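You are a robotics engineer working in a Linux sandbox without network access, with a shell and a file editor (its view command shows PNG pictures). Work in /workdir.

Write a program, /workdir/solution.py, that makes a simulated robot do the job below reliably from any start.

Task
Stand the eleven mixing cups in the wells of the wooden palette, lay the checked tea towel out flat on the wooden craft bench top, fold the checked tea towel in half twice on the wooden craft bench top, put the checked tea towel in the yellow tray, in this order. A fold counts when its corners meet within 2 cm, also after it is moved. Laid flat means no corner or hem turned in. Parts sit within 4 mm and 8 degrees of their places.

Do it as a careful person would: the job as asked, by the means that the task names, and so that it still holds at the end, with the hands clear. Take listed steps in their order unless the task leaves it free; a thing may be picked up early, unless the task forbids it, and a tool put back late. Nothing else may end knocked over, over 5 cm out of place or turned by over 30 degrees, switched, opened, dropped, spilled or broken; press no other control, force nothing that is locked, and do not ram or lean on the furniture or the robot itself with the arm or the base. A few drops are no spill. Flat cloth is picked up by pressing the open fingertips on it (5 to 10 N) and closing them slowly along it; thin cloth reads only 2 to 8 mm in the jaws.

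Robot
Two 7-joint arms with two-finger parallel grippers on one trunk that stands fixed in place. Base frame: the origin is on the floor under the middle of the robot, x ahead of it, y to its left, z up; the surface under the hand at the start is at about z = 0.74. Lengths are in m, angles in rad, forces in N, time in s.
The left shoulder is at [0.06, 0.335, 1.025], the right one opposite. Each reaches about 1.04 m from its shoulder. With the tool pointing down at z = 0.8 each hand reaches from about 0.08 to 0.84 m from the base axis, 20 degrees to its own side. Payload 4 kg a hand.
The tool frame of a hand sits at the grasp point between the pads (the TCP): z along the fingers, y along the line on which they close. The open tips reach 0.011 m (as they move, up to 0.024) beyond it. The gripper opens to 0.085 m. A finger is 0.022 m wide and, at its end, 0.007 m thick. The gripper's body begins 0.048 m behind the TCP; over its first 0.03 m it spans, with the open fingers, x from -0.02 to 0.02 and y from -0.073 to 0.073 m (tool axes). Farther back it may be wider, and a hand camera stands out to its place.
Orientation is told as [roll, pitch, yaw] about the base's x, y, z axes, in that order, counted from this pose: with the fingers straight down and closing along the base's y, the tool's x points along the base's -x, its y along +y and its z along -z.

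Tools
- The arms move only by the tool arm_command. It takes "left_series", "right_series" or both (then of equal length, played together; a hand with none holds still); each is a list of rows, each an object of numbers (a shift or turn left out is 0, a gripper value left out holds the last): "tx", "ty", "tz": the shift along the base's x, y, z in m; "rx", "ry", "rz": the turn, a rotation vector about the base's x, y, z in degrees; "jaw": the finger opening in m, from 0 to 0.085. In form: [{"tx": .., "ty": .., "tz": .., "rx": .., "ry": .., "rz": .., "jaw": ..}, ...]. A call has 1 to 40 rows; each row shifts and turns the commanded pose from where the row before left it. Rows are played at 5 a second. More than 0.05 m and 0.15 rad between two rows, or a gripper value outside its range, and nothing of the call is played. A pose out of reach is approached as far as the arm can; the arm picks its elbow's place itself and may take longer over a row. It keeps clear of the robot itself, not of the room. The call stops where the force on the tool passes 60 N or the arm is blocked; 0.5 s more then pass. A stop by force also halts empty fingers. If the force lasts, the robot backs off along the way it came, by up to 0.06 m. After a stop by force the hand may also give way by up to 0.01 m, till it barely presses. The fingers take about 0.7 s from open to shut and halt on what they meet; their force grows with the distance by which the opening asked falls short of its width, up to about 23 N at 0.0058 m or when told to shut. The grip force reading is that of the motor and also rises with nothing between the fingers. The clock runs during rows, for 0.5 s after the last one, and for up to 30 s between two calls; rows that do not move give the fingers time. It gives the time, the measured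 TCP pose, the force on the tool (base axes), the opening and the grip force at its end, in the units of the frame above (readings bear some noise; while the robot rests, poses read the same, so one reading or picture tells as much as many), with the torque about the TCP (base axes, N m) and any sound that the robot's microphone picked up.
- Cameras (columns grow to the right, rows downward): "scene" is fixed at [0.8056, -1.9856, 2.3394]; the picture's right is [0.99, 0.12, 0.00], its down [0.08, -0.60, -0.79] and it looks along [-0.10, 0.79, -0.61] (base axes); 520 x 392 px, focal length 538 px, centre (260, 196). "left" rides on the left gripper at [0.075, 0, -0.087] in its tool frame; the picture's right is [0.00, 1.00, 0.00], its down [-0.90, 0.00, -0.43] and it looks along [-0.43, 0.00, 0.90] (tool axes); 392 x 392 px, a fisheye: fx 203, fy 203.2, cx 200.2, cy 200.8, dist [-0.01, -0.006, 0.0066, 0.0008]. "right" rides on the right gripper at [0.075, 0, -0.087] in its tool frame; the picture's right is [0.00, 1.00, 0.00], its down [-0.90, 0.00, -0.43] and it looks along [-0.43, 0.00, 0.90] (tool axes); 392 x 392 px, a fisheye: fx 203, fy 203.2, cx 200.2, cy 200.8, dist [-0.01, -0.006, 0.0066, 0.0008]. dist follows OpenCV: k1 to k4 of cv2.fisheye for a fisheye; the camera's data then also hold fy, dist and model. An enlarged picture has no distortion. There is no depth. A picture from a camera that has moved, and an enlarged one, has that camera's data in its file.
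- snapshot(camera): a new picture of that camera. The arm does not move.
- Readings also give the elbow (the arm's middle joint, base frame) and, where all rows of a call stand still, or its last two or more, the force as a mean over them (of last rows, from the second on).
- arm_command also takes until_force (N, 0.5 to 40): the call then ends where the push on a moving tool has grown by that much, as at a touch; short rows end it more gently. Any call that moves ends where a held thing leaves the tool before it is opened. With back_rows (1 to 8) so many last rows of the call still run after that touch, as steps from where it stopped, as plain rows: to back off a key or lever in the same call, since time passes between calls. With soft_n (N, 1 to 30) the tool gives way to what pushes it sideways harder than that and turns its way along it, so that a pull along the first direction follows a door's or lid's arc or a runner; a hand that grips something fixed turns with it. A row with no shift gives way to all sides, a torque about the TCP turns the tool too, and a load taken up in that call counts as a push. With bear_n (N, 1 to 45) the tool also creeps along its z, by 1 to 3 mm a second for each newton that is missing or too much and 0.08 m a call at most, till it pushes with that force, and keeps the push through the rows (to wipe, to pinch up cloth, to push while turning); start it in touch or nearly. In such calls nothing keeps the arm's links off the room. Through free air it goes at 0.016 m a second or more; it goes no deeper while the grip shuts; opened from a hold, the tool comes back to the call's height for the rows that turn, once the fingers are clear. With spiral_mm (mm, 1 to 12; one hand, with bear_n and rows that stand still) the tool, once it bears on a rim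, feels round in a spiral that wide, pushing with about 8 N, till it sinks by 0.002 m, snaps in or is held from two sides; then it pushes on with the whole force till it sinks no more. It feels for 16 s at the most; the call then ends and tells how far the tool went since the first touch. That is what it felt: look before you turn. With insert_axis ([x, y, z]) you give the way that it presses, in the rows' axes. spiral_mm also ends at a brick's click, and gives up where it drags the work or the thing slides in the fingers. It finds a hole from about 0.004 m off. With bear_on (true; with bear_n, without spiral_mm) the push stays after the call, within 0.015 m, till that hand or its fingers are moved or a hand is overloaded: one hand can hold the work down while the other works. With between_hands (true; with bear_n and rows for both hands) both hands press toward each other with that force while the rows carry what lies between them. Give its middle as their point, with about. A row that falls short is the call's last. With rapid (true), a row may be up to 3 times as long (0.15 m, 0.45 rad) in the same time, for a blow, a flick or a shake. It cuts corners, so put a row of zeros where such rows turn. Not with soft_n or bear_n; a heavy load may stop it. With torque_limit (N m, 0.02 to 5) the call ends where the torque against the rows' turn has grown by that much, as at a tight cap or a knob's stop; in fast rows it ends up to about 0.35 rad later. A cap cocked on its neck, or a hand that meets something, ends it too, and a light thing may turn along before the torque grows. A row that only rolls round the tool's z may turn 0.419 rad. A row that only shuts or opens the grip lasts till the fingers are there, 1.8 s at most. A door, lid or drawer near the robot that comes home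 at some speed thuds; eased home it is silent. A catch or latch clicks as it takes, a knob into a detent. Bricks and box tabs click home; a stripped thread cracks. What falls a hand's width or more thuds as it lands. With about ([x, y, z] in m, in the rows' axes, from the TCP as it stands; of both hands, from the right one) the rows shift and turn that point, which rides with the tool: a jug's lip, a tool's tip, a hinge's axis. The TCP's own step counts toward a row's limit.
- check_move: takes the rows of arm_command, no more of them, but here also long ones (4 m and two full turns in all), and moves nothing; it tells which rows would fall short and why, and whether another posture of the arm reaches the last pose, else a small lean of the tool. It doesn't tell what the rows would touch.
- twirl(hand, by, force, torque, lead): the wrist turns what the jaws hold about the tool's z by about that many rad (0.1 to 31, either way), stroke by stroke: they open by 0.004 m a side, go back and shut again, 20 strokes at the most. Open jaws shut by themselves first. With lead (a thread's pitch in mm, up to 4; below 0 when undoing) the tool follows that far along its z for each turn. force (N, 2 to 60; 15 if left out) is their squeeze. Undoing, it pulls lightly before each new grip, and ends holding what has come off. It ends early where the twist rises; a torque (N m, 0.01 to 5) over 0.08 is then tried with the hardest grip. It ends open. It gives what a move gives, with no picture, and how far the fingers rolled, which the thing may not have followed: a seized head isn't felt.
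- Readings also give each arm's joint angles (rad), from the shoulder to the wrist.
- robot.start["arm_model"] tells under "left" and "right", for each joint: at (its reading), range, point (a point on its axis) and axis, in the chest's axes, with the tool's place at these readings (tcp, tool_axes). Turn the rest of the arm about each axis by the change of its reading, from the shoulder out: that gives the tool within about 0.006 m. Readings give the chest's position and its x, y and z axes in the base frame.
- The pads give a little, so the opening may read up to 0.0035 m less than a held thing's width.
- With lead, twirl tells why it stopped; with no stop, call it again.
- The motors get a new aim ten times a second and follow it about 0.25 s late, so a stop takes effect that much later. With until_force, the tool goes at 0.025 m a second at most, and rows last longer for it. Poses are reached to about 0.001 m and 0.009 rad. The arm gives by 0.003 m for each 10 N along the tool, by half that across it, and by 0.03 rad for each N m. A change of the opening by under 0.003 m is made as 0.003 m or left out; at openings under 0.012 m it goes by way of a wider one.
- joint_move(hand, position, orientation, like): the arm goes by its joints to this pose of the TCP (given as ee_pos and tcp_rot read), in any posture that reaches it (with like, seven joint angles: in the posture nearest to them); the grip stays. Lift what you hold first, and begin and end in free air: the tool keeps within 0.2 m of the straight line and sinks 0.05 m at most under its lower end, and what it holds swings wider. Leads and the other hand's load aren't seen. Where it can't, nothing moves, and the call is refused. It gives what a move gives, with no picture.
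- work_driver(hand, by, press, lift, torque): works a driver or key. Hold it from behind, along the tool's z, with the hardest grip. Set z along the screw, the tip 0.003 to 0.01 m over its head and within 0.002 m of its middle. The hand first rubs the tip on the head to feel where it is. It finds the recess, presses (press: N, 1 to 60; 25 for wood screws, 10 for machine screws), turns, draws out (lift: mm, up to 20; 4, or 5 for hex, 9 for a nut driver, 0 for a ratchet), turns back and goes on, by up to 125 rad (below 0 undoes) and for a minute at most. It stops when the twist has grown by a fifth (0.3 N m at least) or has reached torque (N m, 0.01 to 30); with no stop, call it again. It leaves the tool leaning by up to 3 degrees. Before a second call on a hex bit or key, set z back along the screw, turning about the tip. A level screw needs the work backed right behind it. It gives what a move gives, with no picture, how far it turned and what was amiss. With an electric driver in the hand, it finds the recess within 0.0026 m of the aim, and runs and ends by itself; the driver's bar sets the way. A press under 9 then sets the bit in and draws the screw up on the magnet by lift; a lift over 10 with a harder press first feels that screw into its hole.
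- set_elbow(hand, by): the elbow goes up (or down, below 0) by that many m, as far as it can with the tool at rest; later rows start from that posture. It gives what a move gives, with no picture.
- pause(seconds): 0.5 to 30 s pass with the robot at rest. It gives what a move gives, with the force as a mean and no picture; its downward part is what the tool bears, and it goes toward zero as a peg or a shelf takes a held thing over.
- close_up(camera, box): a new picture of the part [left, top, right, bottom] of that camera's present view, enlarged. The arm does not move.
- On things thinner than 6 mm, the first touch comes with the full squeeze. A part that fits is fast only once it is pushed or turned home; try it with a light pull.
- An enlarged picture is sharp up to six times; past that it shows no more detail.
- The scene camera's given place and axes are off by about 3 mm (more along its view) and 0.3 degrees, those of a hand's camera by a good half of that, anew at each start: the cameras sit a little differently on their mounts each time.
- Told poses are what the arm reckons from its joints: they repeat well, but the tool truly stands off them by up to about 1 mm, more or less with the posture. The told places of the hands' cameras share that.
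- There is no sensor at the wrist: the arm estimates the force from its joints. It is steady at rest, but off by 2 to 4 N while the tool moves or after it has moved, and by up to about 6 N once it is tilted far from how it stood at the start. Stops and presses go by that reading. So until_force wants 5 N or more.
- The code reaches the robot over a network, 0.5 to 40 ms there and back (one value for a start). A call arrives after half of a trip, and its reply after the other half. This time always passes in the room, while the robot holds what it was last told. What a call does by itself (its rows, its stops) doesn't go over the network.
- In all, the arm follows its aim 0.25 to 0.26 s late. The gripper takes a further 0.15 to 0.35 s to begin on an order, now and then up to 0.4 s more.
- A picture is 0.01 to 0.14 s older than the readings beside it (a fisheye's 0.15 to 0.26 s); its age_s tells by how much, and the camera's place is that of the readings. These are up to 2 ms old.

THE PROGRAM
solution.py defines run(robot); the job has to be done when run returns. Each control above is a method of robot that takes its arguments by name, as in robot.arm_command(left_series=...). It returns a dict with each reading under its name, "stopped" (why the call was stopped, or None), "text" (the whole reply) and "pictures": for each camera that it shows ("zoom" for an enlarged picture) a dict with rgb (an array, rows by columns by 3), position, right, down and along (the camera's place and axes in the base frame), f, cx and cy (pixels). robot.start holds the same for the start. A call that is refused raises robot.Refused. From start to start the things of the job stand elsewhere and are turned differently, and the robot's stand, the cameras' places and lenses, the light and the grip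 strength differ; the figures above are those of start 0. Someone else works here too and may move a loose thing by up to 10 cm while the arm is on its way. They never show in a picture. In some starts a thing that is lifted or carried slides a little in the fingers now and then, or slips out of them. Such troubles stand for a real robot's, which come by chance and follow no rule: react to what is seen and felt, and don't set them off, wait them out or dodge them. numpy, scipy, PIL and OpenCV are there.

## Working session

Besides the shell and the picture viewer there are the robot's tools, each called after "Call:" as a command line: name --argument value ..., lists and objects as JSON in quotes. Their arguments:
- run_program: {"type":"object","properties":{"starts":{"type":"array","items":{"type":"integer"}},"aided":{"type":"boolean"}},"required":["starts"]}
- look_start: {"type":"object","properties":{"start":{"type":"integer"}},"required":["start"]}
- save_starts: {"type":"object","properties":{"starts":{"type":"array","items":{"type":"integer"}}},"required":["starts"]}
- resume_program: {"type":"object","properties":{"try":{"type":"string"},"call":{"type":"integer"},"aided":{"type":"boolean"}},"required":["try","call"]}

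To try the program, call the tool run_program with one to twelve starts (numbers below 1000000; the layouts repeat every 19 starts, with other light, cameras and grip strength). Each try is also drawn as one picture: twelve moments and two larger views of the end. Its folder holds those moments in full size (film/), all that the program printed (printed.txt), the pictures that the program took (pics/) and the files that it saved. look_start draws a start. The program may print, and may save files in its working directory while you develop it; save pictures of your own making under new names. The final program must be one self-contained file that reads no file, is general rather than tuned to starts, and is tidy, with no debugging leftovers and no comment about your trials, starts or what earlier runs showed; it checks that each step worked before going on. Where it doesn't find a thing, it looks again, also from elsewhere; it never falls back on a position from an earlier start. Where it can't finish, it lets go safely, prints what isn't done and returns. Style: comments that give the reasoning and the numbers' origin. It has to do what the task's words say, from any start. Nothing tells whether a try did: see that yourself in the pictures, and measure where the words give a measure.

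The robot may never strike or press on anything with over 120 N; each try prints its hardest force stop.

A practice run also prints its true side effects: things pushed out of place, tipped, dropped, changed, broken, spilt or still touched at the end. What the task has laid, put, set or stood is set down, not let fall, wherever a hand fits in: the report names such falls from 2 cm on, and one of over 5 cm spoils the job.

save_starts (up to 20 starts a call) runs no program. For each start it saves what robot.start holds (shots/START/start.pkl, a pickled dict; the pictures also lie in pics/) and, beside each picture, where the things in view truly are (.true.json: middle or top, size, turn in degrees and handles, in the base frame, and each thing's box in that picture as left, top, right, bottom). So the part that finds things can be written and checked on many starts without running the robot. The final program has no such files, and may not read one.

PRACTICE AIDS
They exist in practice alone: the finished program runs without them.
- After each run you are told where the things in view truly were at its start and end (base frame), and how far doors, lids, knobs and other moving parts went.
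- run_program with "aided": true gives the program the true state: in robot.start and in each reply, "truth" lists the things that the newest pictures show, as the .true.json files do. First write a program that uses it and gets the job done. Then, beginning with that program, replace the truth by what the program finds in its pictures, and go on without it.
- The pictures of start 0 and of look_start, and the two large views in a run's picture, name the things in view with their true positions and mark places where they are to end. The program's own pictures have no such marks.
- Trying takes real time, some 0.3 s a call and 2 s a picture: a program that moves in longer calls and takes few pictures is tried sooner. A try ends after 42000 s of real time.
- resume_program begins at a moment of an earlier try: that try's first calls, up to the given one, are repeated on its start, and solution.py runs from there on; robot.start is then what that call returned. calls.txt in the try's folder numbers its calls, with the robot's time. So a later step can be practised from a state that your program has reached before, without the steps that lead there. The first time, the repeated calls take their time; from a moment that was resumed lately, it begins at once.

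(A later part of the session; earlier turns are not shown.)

```bash
cd /workdir && wc -l src/*.py
```

```text
    76 src/p0_head.py
   243 src/p1_arms.py
   158 src/p2_views.py
   139 src/p3_bench.py
   188 src/p4_cups_seen.py
   262 src/p5_cups_job.py
   292 src/p6_towel_seen.py
   400 src/p7_towel_hands.py
   289 src/p8_towel_job.py
   135 src/p9_run.py
  2182 total
```

```bash
cd /workdir && cat src/p8*.py
```

```text
# ----------------------------------------------------------------------------------------
# Spreading and folding
# ----------------------------------------------------------------------------------------

SMOOTHING = 0.07  # rolls out a hem that is tucked under by half of that
FOLD_DRAG = 0.10  # how much further the hands go than the hanging halves are long
PACKET_SIZE = (TOWEL_LENGTH / 2, TOWEL_WIDTH / 2)
FLAT_MISFIT = 0.18  # at a corner; one with its very tip turned in has 0.28 or more
TIME_LIMIT = 2400   # s; the job takes about 850 s, and folding afresh 350 s more


def lies_flat(view, misfit):
    """Whether all of the towel shows, each corner has its pattern and each hem its full length."""
    if not view.is_open:
        return False
    points = np.array([corner.point for corner in view.outer_corners])
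    sides = np.sort(np.linalg.norm(np.roll(points, -1, axis=0) - points, axis=1))
    short = np.max(np.repeat([TOWEL_WIDTH, TOWEL_LENGTH], 2) - sides)
    log('sides', view.share, sides, [round(corner.misfit, 2) for corner in view.outer_corners])  # DEV
    return short < misfit / 20 and max(corner.misfit for corner in view.outer_corners) < misfit


def first_in_reach(hands, options):
    """The first set of grips that the hands can take."""
    return next(filter(hands.can_pinch, options), None)


def hem_grips(hem):
    """The ways to take a hem's ends with the arms uncrossed. For a hem that runs away from the
    robot, the arm on its side of the lane has the most room at the near end."""
    chord, middle = hem.ends[0].point - hem.ends[1].point, hem.ends[0].point + hem.ends[1].point
    order = 1 if chord[1] - 0.3 * np.sign(middle[1]) * chord[0] > 0 else -1
    # A short stretch ends before the corner, so that its second end needs no inset.
    insets = CORNER_INSET, np.clip(hem.length - CORNER_INSET - LEAST_SPAN, 0, CORNER_INSET)
    for step in (order, -order):
        grips = [Grip.on_corner(*hold) for hold in zip(HANDS, hem.ends[::step], insets[::step])]
        apart = grips[0].point - grips[1].point
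        if apart[1] > -0.3 * hem.length and np.linalg.norm(apart) > LEAST_SPAN - 0.005:
            yield grips


def way_to_lay(grips):
    """The way that leaves the same side of the towel up, so that the held hem falls forward."""
    left, right = grips
    return 1 if cross(left.point - right.point, left.inward + right.inward) > 0 else -1


def lay_by_hem(hands, hem, grips, over_edge=False):
    """Hung by one hem, the towel falls open, and it is then drawn on to the bench. All of it
    comes to lie flat but for the hem in the hands."""
    left, right = grips
    way = 1 if over_edge else way_to_lay(grips)
    span = max(np.linalg.norm(left.point - right.point) - 0.004, LEAST_SPAN)
    # Where the hands hold only a part of the hem, the rest needs room beyond its second end.
    rest_side = np.sign((hem.ends[1].point - hem.ends[0].point) @ (left.point - right.point))
    hands.track = hands.lane.place(TOWEL_WIDTH)[1] - rest_side * hem.flat * (TOWEL_LENGTH - hem.length) / 3
    log('== by hem', round(span,3), way, [(g.opening, g.flap) for g in grips])  # DEV
    hands.pinch(grips)
    if left.flap and right.flap:
        hands.hang(way, span)
    else:  # a crumpled end may hide any length of hem
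        span = hands.stretch(way)
    depth = TOWEL_WIDTH if span > TOWEL_WIDTH - 0.02 else TOWEL_LENGTH
    if over_edge:
        hands.draw_over_edge(span, depth)
    beyond = depth / 2 + SMOOTHING - max(left.flap, right.flap)
    hands.lay(way, span, depth, hands.lane.place(depth)[0] + way * beyond)


def lay_afresh(hands, view, misses, mendings):
    """Lay the towel by its best hem within reach, or after a miss by the next best; returns
    whether there is one. If it lay flat but for a corner, it goes over the bench's edge. A
    picture does not tell to which side a tip is turned in, so the sides take turns."""
    options = [(hem, grips) for hem in view.hems[misses % 3:] for grips in hem_grips(hem)]
    if view.is_open:
        options.sort(key=lambda option: (not view.is_whole(option[0]),
                                         way_to_lay(option[1]) != (-1) ** mendings))
    for hem, grips in options:
        if hands.can_pinch(grips):
            lay_by_hem(hands, hem, grips, view.is_open and view.is_whole(hem))
            return True
    return False


def smooth(hands, view, flat):
    """Slide a nearly flat towel by the hem that lies best, so that the opposite one trails and
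    rolls out; unlike a pinch, this leaves no crease. Returns whether it could be done."""
    if view.share < 0.62:
        return False
    for hem in view.hems:
        if not hem.flat or abs(hem.ends[0].hems[0][1]) < 0.9:
            continue
        breadth, depth = (TOWEL_LENGTH, TOWEL_WIDTH)[::1 if hem.length > 6.2 * CHECK else -1]
        along, across = hem.ends[0].hems
        square = np.array([[0, np.sign(along[1])], [np.sign(across[0]), 0]])
        goal = hands.lane.place(depth) - np.array([breadth, depth]) / 2 @ square
        if hem.length < breadth - 0.01:  # it must be laid again, which is easiest where it is
            goal[1] = hem.ends[0].point[1]
        pull = (hem.ends[0].point - goal) @ square[1]
        if flat and pull < 0:
            continue
        if not flat:
            goal -= max(SMOOTHING - 0.01 - pull, 0) * square[1]
        along = unit(hem.ends[1].point - hem.ends[0].point)
        turn = np.transpose([along, unit(across - across @ along * along)]) @ square
        grips = first_in_reach(hands, (
            [replace(grip, travel=goal + (grip.point - hem.ends[0].point) @ turn - grip.point)
             for grip in grips] for grips in hem_grips(hem)))
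        if grips and goal[0] > hands.lane.edge_x:
            log('== smooth', round(hem.length/CHECK,1), goal - hem.ends[0].point)  # DEV
            shifts = np.array([grip.travel for grip in grips])
            hands.slide(grips, shifts / 2 - 0.025 * square[0], shifts)
            return True
    return False


def take_heap(hands, view, misses):
    """By the tip that most likely is a corner, or after a miss by the next best."""
    def merit(tip):
        jut = tip.point - view.centre
        trailed = 0 if untouched else -jut @ hands.drawn
        return 0.3 * tip.real - 0.15 * tip.misfit + np.linalg.norm(jut) + trailed

    log('== unravel', misses)  # DEV
    # The heap as it was found hides its corners up to 6 cm in from its tips. A narrow pinch
    # takes only the top layer, so that the rest can fall open, but it may miss.
    untouched = hands.drawn is None
    opening = PLEAT_OPENING + 0.015 * (misses % 2)
    if not untouched and not misses: opening = dev_choice('tipw')  # DEV
    options = [[Grip.on_tip(hand, tip, unit(view.centre - tip.point), 0.09 if untouched else 0.05, opening)]
               for tip in sorted(view.corners, key=merit, reverse=True)
               for hand in (HANDS if tip.point[1] > view.centre[1] else HANDS[::-1])]
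    grips = first_in_reach(hands, options[misses % 6 // 2 * 2:] + options)
    if not grips:
        raise Trouble("no tip of the towel is within reach")
    hands.rest(OTHER[grips[0].hand])
    hands.pinch(grips)


def unravel(hands):
    """Make the towel in one hand show a hem. Its lowest point is a corner, and stretched
    between the hand and that corner it drops two more corners, with their hems. If it hangs
    too short for two hands, it is put down, to be taken by that corner next."""
    (first,) = hands.held
    start, end = hands.trail(first)
    try:
        tips = hands.look((start + end) / 2, 0.33).corners
    except OutOfSight:
        tips = []
    tips.sort(key=lambda tip: tip.point @ unit(end - start) - 0.05 * tip.real)
    options = [Grip.on_tip(OTHER[first], tip, tip.inward, 0.055 - 0.01 * tip.real) for tip in tips[:2]]
    grips = first_in_reach(hands, ([grip] for grip in options if np.linalg.norm(
        at_height(grip.point, BENCH_Z) - hands.tip(first)) > LEAST_SPAN))
    if grips:
        hands.pinch(grips)
        hands.track = hands.lane.middle[1]
        hands.lay(1, hands.stretch(1), TOWEL_WIDTH, hands.lane.middle[0] + 0.13)
    else:
        log('== short', len(tips))  # DEV
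        hands.rest(OTHER[first])
        hands.put_down(first)


def recover(hands):
    """After a failed step, free the hands. Returns whether the towel had to be put down."""
    for hand in sorted(hands.held, key=hands.arms.opening):
        if hands.arms.opening(hand) < 0.0005 or len(hands.held) == 2 or hands.tip(hand)[2] < BENCH_Z + 0.05:
            hands.let_go([hand])
    hanging = list(hands.held)
    for hand in hanging:
        hands.rest(OTHER[hand])
        hands.put_down(hand)
    for hand in filter(hands.arms.is_flipped, HANDS):
        log('FLIPPED', hand)  # DEV
        hands.arms.go_home(hand)
    return bool(hanging)


def spread(hands):
    """Get the towel flat and into its place, and return the view of it."""
    misses = slides = mendings = 0
    pressed = False
    while hands.arms.time < TIME_LIMIT and misses < 12:
        try:
            if recover(hands):
                misses = 0
            view = hands.look()
            raised = [corner for corner in view.corners
                      if corner.real and view.shortfall(corner.point) > 0.0045]
            if view.is_open and raised and not pressed:
                pressed = True
                for corner in raised:
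                    hands.press_tip(corner)
                continue
            # The very tip of a corner may keep a crease that no laying takes out.
            flat = lies_flat(view, FLAT_MISFIT + np.interp(mendings, [0, 5, 8], [0, 0.07, 0.2]))
            if flat:
                depth = sum(view.box.size) - view.box.leftward[1]
                if np.linalg.norm(view.centre - hands.lane.place(depth)) < 0.03 or slides > 2:
                    return view
            else: dev_budget()  # DEV
            slides += 1
            if (flat or slides <= 1 + view.is_open) and smooth(hands, view, flat):
                continue
            slides, pressed = 0, False
            if not lay_afresh(hands, view, misses, mendings):
                take_heap(hands, view, misses)
                unravel(hands)
            misses, mendings = 0, mendings + view.is_open
        except Trouble as trouble:
            report(trouble)
            misses += 1
    raise Trouble("the towel does not lie flat")


def fold(hands, ends, opening, half, end, way, tilt):
    """Lift the towel by its centre line, so that its halves hang against each other, and lay
    them down together, with the hands going along a way to `end`. No hem is touched, and the
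    pinched ridge becomes the fold. Returns where the towel then lies, and how far it was turned."""
    line, hanging = np.mean(ends, axis=0), half - 0.4 * opening
    start = end - (hanging + FOLD_DRAG) * way
    lifting = [(line + (0.15 + 0.85 * share) * (start - line), hanging + 0.035, share * tilt, share)
               for share in np.linspace(0, 1, 5)]
    # The way sets out shallow, so that the hems are brushed backwards as they touch and do not buckle.
    laying = [(point, height, tilt) for point, height in (
        (start + 0.02 * way, hanging + 0.006), (start + 0.08 * way, hanging - 0.025),
        (end - 0.05 * way, 0.03), (end - 0.03 * way, 0.018), (end, 0.018))]
    ridge = hands.plan_ridge(ends, opening, way, lifting + laying)
    hands.pinch(ridge.grips)
    for h in HANDS * (half < 0.16): hand_shot(hands.arms, h, 'pleat', (120, 130, 280, 290))  # DEV
    hands.carry(ridge, lifting)
    scene_shot(hands.arms, at_height(start, BENCH_Z + half / 2), 0.18); hand_shot(hands.arms, 'right', 'held', (70, 60, 330, 320))  # DEV
    hands.carry(ridge, laying)
    hand_shot(hands.arms, 'right', 'laid', (70, 60, 330, 320))  # DEV
    hands.leave(ridge)
    return end - (hanging - half / 2) * way, ridge.turn


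def fold_once(hands, sheet):
    """Across its length, so that the strip is wide enough for two hands again. It comes to lie
    from left to right, close before the robot, where both arms reach all of it."""
    lane = hands.lane
    ends = np.array([sheet.find((TOWEL_LENGTH / 2, across)) for across in (0.04, TOWEL_WIDTH - 0.04)])
    end = np.array([max(lane.edge_x + 0.02, 0.35) + TOWEL_LENGTH / 2 - 0.012,
                    max(lane.right_y + 0.035 + TOWEL_WIDTH / 2, -0.04)])
    log('== fold 1', round(sheet.view.box.angle), (1000 * (ends - sheet.view.box.centre) @ sheet.axes[0]).round())  # DEV
    middle, turn = fold(hands, ends, PLEAT_OPENING, TOWEL_LENGTH / 2, end, direction(0), 20)
    # The half that hung behind lies on top. Counted from its other end, a hem's pattern is reversed.
    senses = [np.sign(direction(bearing(axis) + turn).sum()) for axis in sheet.axes]
    strip = replace(sheet, stripes=sheet.stripes * senses, size=sheet.size / (2, 1))
    return strip.seen_in(hands.look(middle, 0.35, CLOTH_Z + LAYER))


def fold_again(hands, strip):
    """Towards the tray. It takes a wide pinch to get hold of the lower layer too."""
    ends = np.array([strip.find((along, TOWEL_WIDTH / 2)) for along in (0.03, TOWEL_LENGTH / 2 - 0.035)])
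    end = np.array([ends[:, 0].mean(), max(hands.lane.right_y + 0.235, -0.08)])
    log('== fold 2', (1000 * (ends - strip.view.box.centre) @ strip.axes.T).round().tolist())  # DEV
    middle, _ = fold(hands, ends, 0.072, TOWEL_WIDTH / 2, end, direction(90), 25)
    packet = replace(strip, size=strip.size / (1, 2))
    return packet.seen_in(hands.look(middle, 0.3, CLOTH_Z + 3 * LAYER))


def put_in_tray(hands, view):
    """Take the folded towel by its last fold and draw it low over the rim of the tray, which
    stands next to it: if it hung, its inner layers could slide out. That fold is a loop 2 cm
    high, and tilted fingers get under it and over it, where a pinch would shift the layers."""
    way, extent = view.box.leftward
    edge, tilt, opening = view.box.centre + extent / 2 * way, 35, 0.03
    log('== carry')  # DEV
    cosine, sine = direction(tilt)

    def wedge(depth, width, height=0.0):
        """The station with the upper fingertips this far in from the edge, the lower ones on the bench."""
        return edge - (depth - width / 2 * cosine) * way, height + (FINGER_THICKNESS + width / 2) * sine, tilt

    depth = dev_choice('depth3')
    taking = [wedge(0.012, opening, 0.06), wedge(0.012, opening),
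              *(wedge(depth, share * opening) for share in (1.0, 0.65, 0.3))]
    end = hands.lane.tray.centre + (PACKET_SIZE[1] / 2 - 0.02) * way
    # Upright hands slacken the upper layers, which then ride on the lowest one.
    drawing = [(taking[-1][0], 0.016, 0), (edge, 0.05, 0), (end - 0.08 * way, 0.05, -5),
               (end - 0.02 * way, 0.03, -15), (end, 0.019, -15)]
    ends = edge + (PACKET_SIZE[0] / 2 - 0.033) * np.outer([1, -1], direction(bearing(way) - 90))
    ridge = hands.plan_ridge(ends, opening, way, taking + drawing)
    hands.clamp(ridge, taking)
    hands.carry(ridge, drawing[:3]); hand_shot(hands.arms, 'left', 'over', (70, 100, 330, 360)); drawing = drawing[3:]  # DEV
    hands.carry(ridge, drawing)
    hands.leave(ridge)
```

```bash
cd /workdir && cat dev/e21.py && cat dev/e20.py && cat dev/x2.py
```

```text
def box_of(view):
    x, y = view.edge.T
    xs = np.percentile(x[np.abs(y - np.percentile(y, 75)) < 0.025], [10, 90])
    ys = [np.percentile(y[np.abs(x - at) < 0.012], [15, 85]) for at in (xs[0] + 0.03, xs[1] - 0.03)]
    log('box', xs, ys)
    return xs, ys
def fold1(hands, sheet):
    lane = hands.lane
    ends = np.array([sheet.find((TOWEL_LENGTH / 2, across)) for across in (0.04, TOWEL_WIDTH - 0.04)])
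    end = np.array([max(lane.edge_x + 0.04, 0.38) + 0.012, -0.015])
    way = direction(180); line, hanging = np.mean(ends, axis=0), TOWEL_LENGTH / 2 - 0.016
    start = end - (hanging + FOLD_DRAG) * way; mid = np.array([0.52, end[1]])
    lifting = [(line + (0.15 + 0.85 * share) * (mid - line), hanging + 0.035, 0, share) for share in np.linspace(0, 1, 5)] + [(start, hanging + 0.035, 10)]
    laying = [(start + 0.02 * way, hanging + 0.006, 10), (start + 0.08 * way, hanging - 0.025, 10), (end - 0.05 * way, 0.03, 0), (end - 0.03 * way, 0.018, 0), (end, 0.018, 0)]
    ridge = hands.plan_ridge(ends, 0.04, way, lifting + laying)
    hands.pinch(ridge.grips); hands.carry(ridge, lifting); hands.carry(ridge, laying); hands.leave(ridge)
def spun(tip, height, heading, pitch=35):
    return tool_pose(at_height(tip, BENCH_Z + height), heading, pitch, 0, SHUT_TIP)
def plough(point, spin, tilt, width, height=0.002):
    """Tilted to the left, and spun about the fingers so that the lower one leads with its low edge."""
    axes = tool_axes(tool_pose(np.zeros(3), spin, tilt, -90))
    corner = np.abs(axes[2, :2]) @ (FINGER_WIDTH / 2, FINGER_THICKNESS)
    return pose_of(at_height(point, BENCH_Z + height + corner) - axes @ (0.0, -width / 2, tip_length(width)), axes, spin)
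def experiment(job):
    hands = job.hands; arms = hands.arms
    if FROM_FLAT:
        fold1(hands, TopLayer.of_flat(hands.look()))
        log('FOLD1 DONE')
    view = hands.look(np.array([0.48, -0.02]), 0.33, CLOTH_Z + LAYER)
    corners(arms, 'look', ())
    (crest_x, hem_x), ((right_near, left_near), (right_far, left_far)) = box_of(view)
    inset, depth, pitch, o = 0.024, 0.028, 35, 0.03
    y = left_near - inset; c = direction(pitch)[0]
    at = lambda d, w, h=0.0005: ramp((crest_x + d - w * c, y), 90, pitch, w, h)
    tilt, w, yaw = 50, 0.06, -15
    watch = ramp((hem_x - 0.06, left_far + 0.07), 0, 40, w, 0.06)
    log('can', arms.can_move({'right': [at(0.012, o, 0.06), at(depth, o)]}))
    arms.move({'left': watch, 'right': at(0.012, o, 0.06)}, jaw={'left': w, 'right': o}, rapid=True)
    arms.move({'right': [at(0.012, o), at(depth, o)]}, step=0.008)
    corners(arms, 'in', ('right',), (110, 150, 290, 330))
    for s in (0.6, 0.2): arms.move({'right': at(depth, (s + 0.08) * o)}, jaw=s * o)
    arms.set_jaws(['right'], 0, 0)
    corners(arms, 'shut', ('right',), (110, 150, 290, 330))
    near = np.array([crest_x + depth, y])
    arms.move({'right': spun(near + [-0.008, 0], 0.045, 90)}, step=0.012)
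    C = corners(arms, 'lift', ('left',), (100, 130, 340, 370))
    corner = C[C[:, 1] > -0.05].mean(0)[:2]
    x = near[0] - 0.003
    entry = [plough((x + d, left_near + v), 45, 45, w, h) for d, v, h in ((0.03, 0.04, 0.03), (0.004, 0.012, 0.002), (0, -0.034, 0.002))]
    log('entry', arms.can_move({'left': entry}), clearance({'left': entry[-1], 'right': arms.aim['right']}))
    arms.move({'left': entry[:2]}, step=0.02); corners(arms, 'half', ('left',), (90, 130, 330, 370))
    arms.move({'left': entry[2:]}, step=0.01); corners(arms, 'in', HANDS, (90, 130, 330, 370))
    w = 0.03
    b = np.array([x + 0.055, left_near - 0.034])
    arms.move({'left': plough(b, 15, tilt, 0.045), 'right': spun(near + [-0.008, 0], 0.028, 90)}, jaw={'left': np.linspace(0.06, 0.045, 4)[1:]}, step=0.008)
    corners(arms, 'mid', ('left',), (90, 130, 330, 370))
    arms.move({'left': plough((hem_x - 0.06, left_far - 0.032), 10, tilt, w)}, jaw={'left': np.linspace(0.045, w, 4)[1:]}, step=0.008)
    C = corners(arms, 'run', ('left',), (90, 100, 330, 340)); arms.call('snapshot', camera='left')
    corner = C[C[:, 1] > -0.05].mean(0)[:2]
    far = corner + [-0.022, -0.03]
    arms.move({'left': ramp(far, 0, tilt, w)}, step=0.008)
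    corners(arms, 'end', ('left',), (90, 130, 330, 370))
    widths = np.linspace(w, 0, 5)
    arms.move({'left': [ramp(far, 0, tilt, v) for v in widths]}, jaw=widths[1:]); arms.set_jaws(['left'], 0)
    C = corners(arms, 'shut', ('left',), (90, 130, 330, 370)); log('far', far, corner)
    right = C[C[:, 1] < -0.05].mean(0)[:2]
    goals = dict(left=right + [-0.028, 0.026], right=np.array([near[0] - 0.004, right_near + inset]))
    found = []
    for tl, pt, hd in sorted(itertools.product((-5, 0), (5, 0), (-90, -70)), key=lambda c: c[0] - c[1] + c[2]):
        S = ((0.12, 0.045, 42, 55, 25), (0.5, 0.12, 20, 0, pt), (0.85, 0.06, 3, 0.7 * hd, pt), (1.0, 0.008, tl, hd, pt))
        paths = dict(left=[ramp(far + s * (goals['left'] - far), 0, t, 0, h) for s, h, t, _, _ in S],
                     right=[spun(near + s * (goals['right'] - near), h + 0.008, k, p) for s, h, t, k, p in S])
        _, aims = arms.rows(paths, 0.02, 5)
        cl = min(clearance(dict(left=l, right=r)) for l, r in list(zip(aims['left'], aims['right']))[3:])
        if cl > 0.005 and all(in_reach(h, p) and abs(wrist_angles(h, p)[1]) < 150 and wrist_angles(h, p)[0] > 15 for h in HANDS for p in paths[h]) and arms.can_move(paths): found.append((tl, pt, hd, round(cl, 3), paths))
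        if len(found) > 1: break
    log('can', [f[:4] for f in found], goals); paths = found[0][4]
    arms.move({h: p[:2] for h, p in paths.items()}, step=0.02); corners(arms, 'top', HANDS, (60, 80, 340, 360))
    arms.move({h: p[2:] for h, p in paths.items()}, step=0.015); corners(arms, 'over', HANDS, (60, 80, 340, 360))
    arms.set_jaws(HANDS, 0.016); hands.held.clear()
    arms.move({'left': [shifted(arms.aim['left'], 0, -a, u) for a, u in ((0.03, 0.012), (0.035, 0.1))],
               'right': [shifted(arms.aim['right'], -a, 0, u) for a, u in ((0.035, 0.012), (0.04, 0.1))]}, step=0.012)
    arms.move({'left': shifted(arms.aim['left'], 0, 0.15, 0.1)})
    hands.rest('left')
    view = hands.look(np.array([0.48, -0.09]), 0.3, CLOTH_Z + 3 * LAYER)
    corners(arms, 'END', ('right',), (60, 40, 340, 320))
FROM_FLAT = False
def box_of(view):
    x, y = view.edge.T
    xs = np.percentile(x[np.abs(y - np.percentile(y, 75)) < 0.025], [10, 90])
    ys = [np.percentile(y[np.abs(x - at) < 0.012], [15, 85]) for at in (xs[0] + 0.03, xs[1] - 0.03)]
    log('box', xs, ys)
    return xs, ys
def fold1(hands, sheet):
    lane = hands.lane
    ends = np.array([sheet.find((TOWEL_LENGTH / 2, across)) for across in (0.04, TOWEL_WIDTH - 0.04)])
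    end = np.array([max(lane.edge_x + 0.04, 0.38) + 0.012, -0.015])
    way = direction(180); line, hanging = np.mean(ends, axis=0), TOWEL_LENGTH / 2 - 0.016
    start = end - (hanging + FOLD_DRAG) * way; mid = np.array([0.52, end[1]])
    lifting = [(line + (0.15 + 0.85 * share) * (mid - line), hanging + 0.035, 0, share) for share in np.linspace(0, 1, 5)] + [(start, hanging + 0.035, 10)]
    laying = [(start + 0.02 * way, hanging + 0.006, 10), (start + 0.08 * way, hanging - 0.025, 10), (end - 0.05 * way, 0.03, 0), (end - 0.03 * way, 0.018, 0), (end, 0.018, 0)]
    ridge = hands.plan_ridge(ends, 0.04, way, lifting + laying)
    hands.pinch(ridge.grips); hands.carry(ridge, lifting); hands.carry(ridge, laying); hands.leave(ridge)
def spun(tip, height, heading, pitch=35):
    return tool_pose(at_height(tip, BENCH_Z + height), heading, pitch, 0, SHUT_TIP)
def experiment(job):
    hands = job.hands; arms = hands.arms
    if FROM_FLAT:
        fold1(hands, TopLayer.of_flat(hands.look()))
        log('FOLD1 DONE')
    view = hands.look(np.array([0.48, -0.02]), 0.33, CLOTH_Z + LAYER)
    corners(arms, 'look', ())
    (crest_x, hem_x), ((right_near, left_near), (right_far, left_far)) = box_of(view)
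    inset, depth, pitch, o = 0.024, 0.028, 35, 0.03
    y = left_near - inset; c = direction(pitch)[0]
    at = lambda d, w, h=0.0005: ramp((crest_x + d - w * c, y), 90, pitch, w, h)
    tilt, w, yaw = 50, 0.06, -15
    watch = ramp((hem_x - 0.04, left_far + 0.11), 0, 50, w, 0.04)
    log('can', arms.can_move({'right': [at(0.012, o, 0.06), at(depth, o)]}))
    arms.move({'left': watch, 'right': at(0.012, o, 0.06)}, jaw={'left': w, 'right': o}, rapid=True)
    arms.move({'right': [at(0.012, o), at(depth, o)]}, step=0.008)
    corners(arms, 'in', ('right',), (110, 150, 290, 330))
    for s in (0.6, 0.2): arms.move({'right': at(depth, (s + 0.08) * o)}, jaw=s * o)
    arms.set_jaws(['right'], 0, 0)
    corners(arms, 'shut', ('right',), (110, 150, 290, 330))
    near = np.array([crest_x + depth, y])
    for k, (dy, h, hd) in enumerate(((-0.004, 0.028, 80), (-0.015, 0.042, 45))):
        arms.move({'right': spun(near + [0, dy], h, hd)}, step=0.01)
        C = corners(arms, 'lift%d' % k, ('left',), (100, 130, 340, 370))
    corner = C[C[:, 1] > -0.05].mean(0)[:2]
    x = near[0] + 0.036
    entry = [ramp((x + d, left_near + v), yaw, tilt, w, h) for d, v, h in ((0.015, 0.02, 0.035), (0.012, 0.005, 0.001), (0, -0.042, 0.001))]
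    log('entry', arms.can_move({'left': entry}), clearance({'left': entry[-1], 'right': arms.aim['right']}))
    arms.move({'left': entry[:2]}, step=0.02); corners(arms, 'half', ('left',), (90, 130, 330, 370))
    arms.move({'left': entry[2:]}, step=0.008); corners(arms, 'in', HANDS, (90, 130, 330, 370))
    w = 0.03
    far = corner + [-0.018, -0.03]
    a = np.array([x + 0.012, left_near - 0.04])
    arms.move({'left': [ramp(a, yaw, tilt, w), ramp(far, 0, tilt, w)], 'right': [spun(near + [0, -0.008], 0.025, 45)] * 2}, jaw={'left': np.linspace(0.06, w, 4)[1:]}, step=0.007)
    corners(arms, 'run', ('left',), (90, 130, 330, 370))
    widths = np.linspace(w, 0, 5)
    arms.move({'left': [ramp(far, 0, tilt, v) for v in widths]}, jaw=widths[1:]); arms.set_jaws(['left'], 0)
    C = corners(arms, 'shut', ('left',), (90, 130, 330, 370)); log('far', far, corner)
    right = C[C[:, 1] < -0.05].mean(0)[:2]
    goals = dict(left=right + [-0.028, 0.026], right=np.array([near[0] - 0.004, right_near + inset]))
    found = []
    for tl, pt, hd in sorted(itertools.product((-5, 0), (5, 0), (-90, -70)), key=lambda c: c[0] - c[1] + c[2]):
        S = ((0.12, 0.045, 42, 35, 25), (0.5, 0.12, 20, 0, pt), (0.85, 0.06, 3, 0.7 * hd, pt), (1.0, 0.008, tl, hd, pt))
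        paths = dict(left=[ramp(far + s * (goals['left'] - far), 0, t, 0, h) for s, h, t, _, _ in S],
                     right=[spun(near + s * (goals['right'] - near), h + 0.008, k, p) for s, h, t, k, p in S])
        _, aims = arms.rows(paths, 0.02, 5)
        cl = min(clearance(dict(left=l, right=r)) for l, r in list(zip(aims['left'], aims['right']))[3:])
        if cl > 0.005 and all(in_reach(h, p) and abs(wrist_angles(h, p)[1]) < 150 and wrist_angles(h, p)[0] > 15 for h in HANDS for p in paths[h]) and arms.can_move(paths): found.append((tl, pt, hd, round(cl, 3), paths))
        if len(found) > 1: break
    log('can', [f[:4] for f in found], goals); paths = found[0][4]
    arms.move({h: p[:2] for h, p in paths.items()}, step=0.02); corners(arms, 'top', HANDS, (60, 80, 340, 360))
    arms.move({h: p[2:] for h, p in paths.items()}, step=0.015); corners(arms, 'over', HANDS, (60, 80, 340, 360))
    arms.set_jaws(HANDS, 0.016); hands.held.clear()
    arms.move({'left': [shifted(arms.aim['left'], 0, -a, u) for a, u in ((0.03, 0.012), (0.035, 0.1))],
               'right': [shifted(arms.aim['right'], -a, 0, u) for a, u in ((0.035, 0.012), (0.04, 0.1))]}, step=0.012)
    arms.move({'left': shifted(arms.aim['left'], 0, 0.15, 0.1)})
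    hands.rest('left')
    view = hands.look(np.array([0.48, -0.09]), 0.3, CLOTH_Z + 3 * LAYER)
    corners(arms, 'END', ('right',), (60, 40, 340, 320))
FROM_FLAT = False
def ramp(point, heading, tilt, width=0.0, height=0.002, lean=0.0):
    """Rolled by tilt about the heading; the tip of the finger on the left of the heading (its inner edge) is at the point."""
    roll = Rotation.from_rotvec(-tilt * at_height(direction(heading), 0), degrees=True)
    axes = roll.as_matrix() @ tool_axes(tool_pose(np.zeros(3), heading, lean))
    corner = np.abs(axes[2, :2]) @ (FINGER_WIDTH / 2, FINGER_THICKNESS)
    return pose_of(at_height(point, BENCH_Z + height + corner) - axes @ (0.0, -width / 2, tip_length(width)), axes, heading)
def lramp(*a):
    p = ramp(*a)
    return pose_of(p[:3], tool_axes(p) @ np.diag([-1.0, -1.0, 1.0]), 180)
def corners(arms, tag, pics=('left',), box=(70, 90, 330, 320)):
    arms.settle()
    for h in pics: hand_shot(arms, h, tag, box)
    if not pics: arms.call('snapshot', camera='right')
    t = true_thing('tea towel')
    if not t: return log(tag, 'no truth')
    C = np.array(t['own_corners']); D = np.linalg.norm(C[:, None] - C, axis=-1)
    log(tag, 'GAP', round(D.max() * 1000), (C * 1000).round().astype(int).tolist(), [round(arms.opening(h), 4) for h in HANDS], arms.force('left'))
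    return C
def scoop(hands, hand, pin, opening=0.05, step=0.0015):
    arms = hands.arms; tilt = np.degrees(np.arctan2(step, opening))
    at = lambda h: ramp(pin + [0, opening], 0, tilt, opening, h)
    arms.move({hand: at(0.07)}, jaw=opening); arms.move({hand: [at(0.025), at(0.012), at(0.005)]})
    n = round(opening / 0.005)
    rows = [{"jaw": opening}] * 6 + [dict(ty=-opening / 2 / n, tz=-0.0001, jaw=w) for w in np.linspace(opening, 0, n + 1)[1:].tolist()] + [{"jaw": 0}] * 3
    arms.call("arm_command", **{hand + '_series': rows}, bear_n=9); arms.resync(hand)
```

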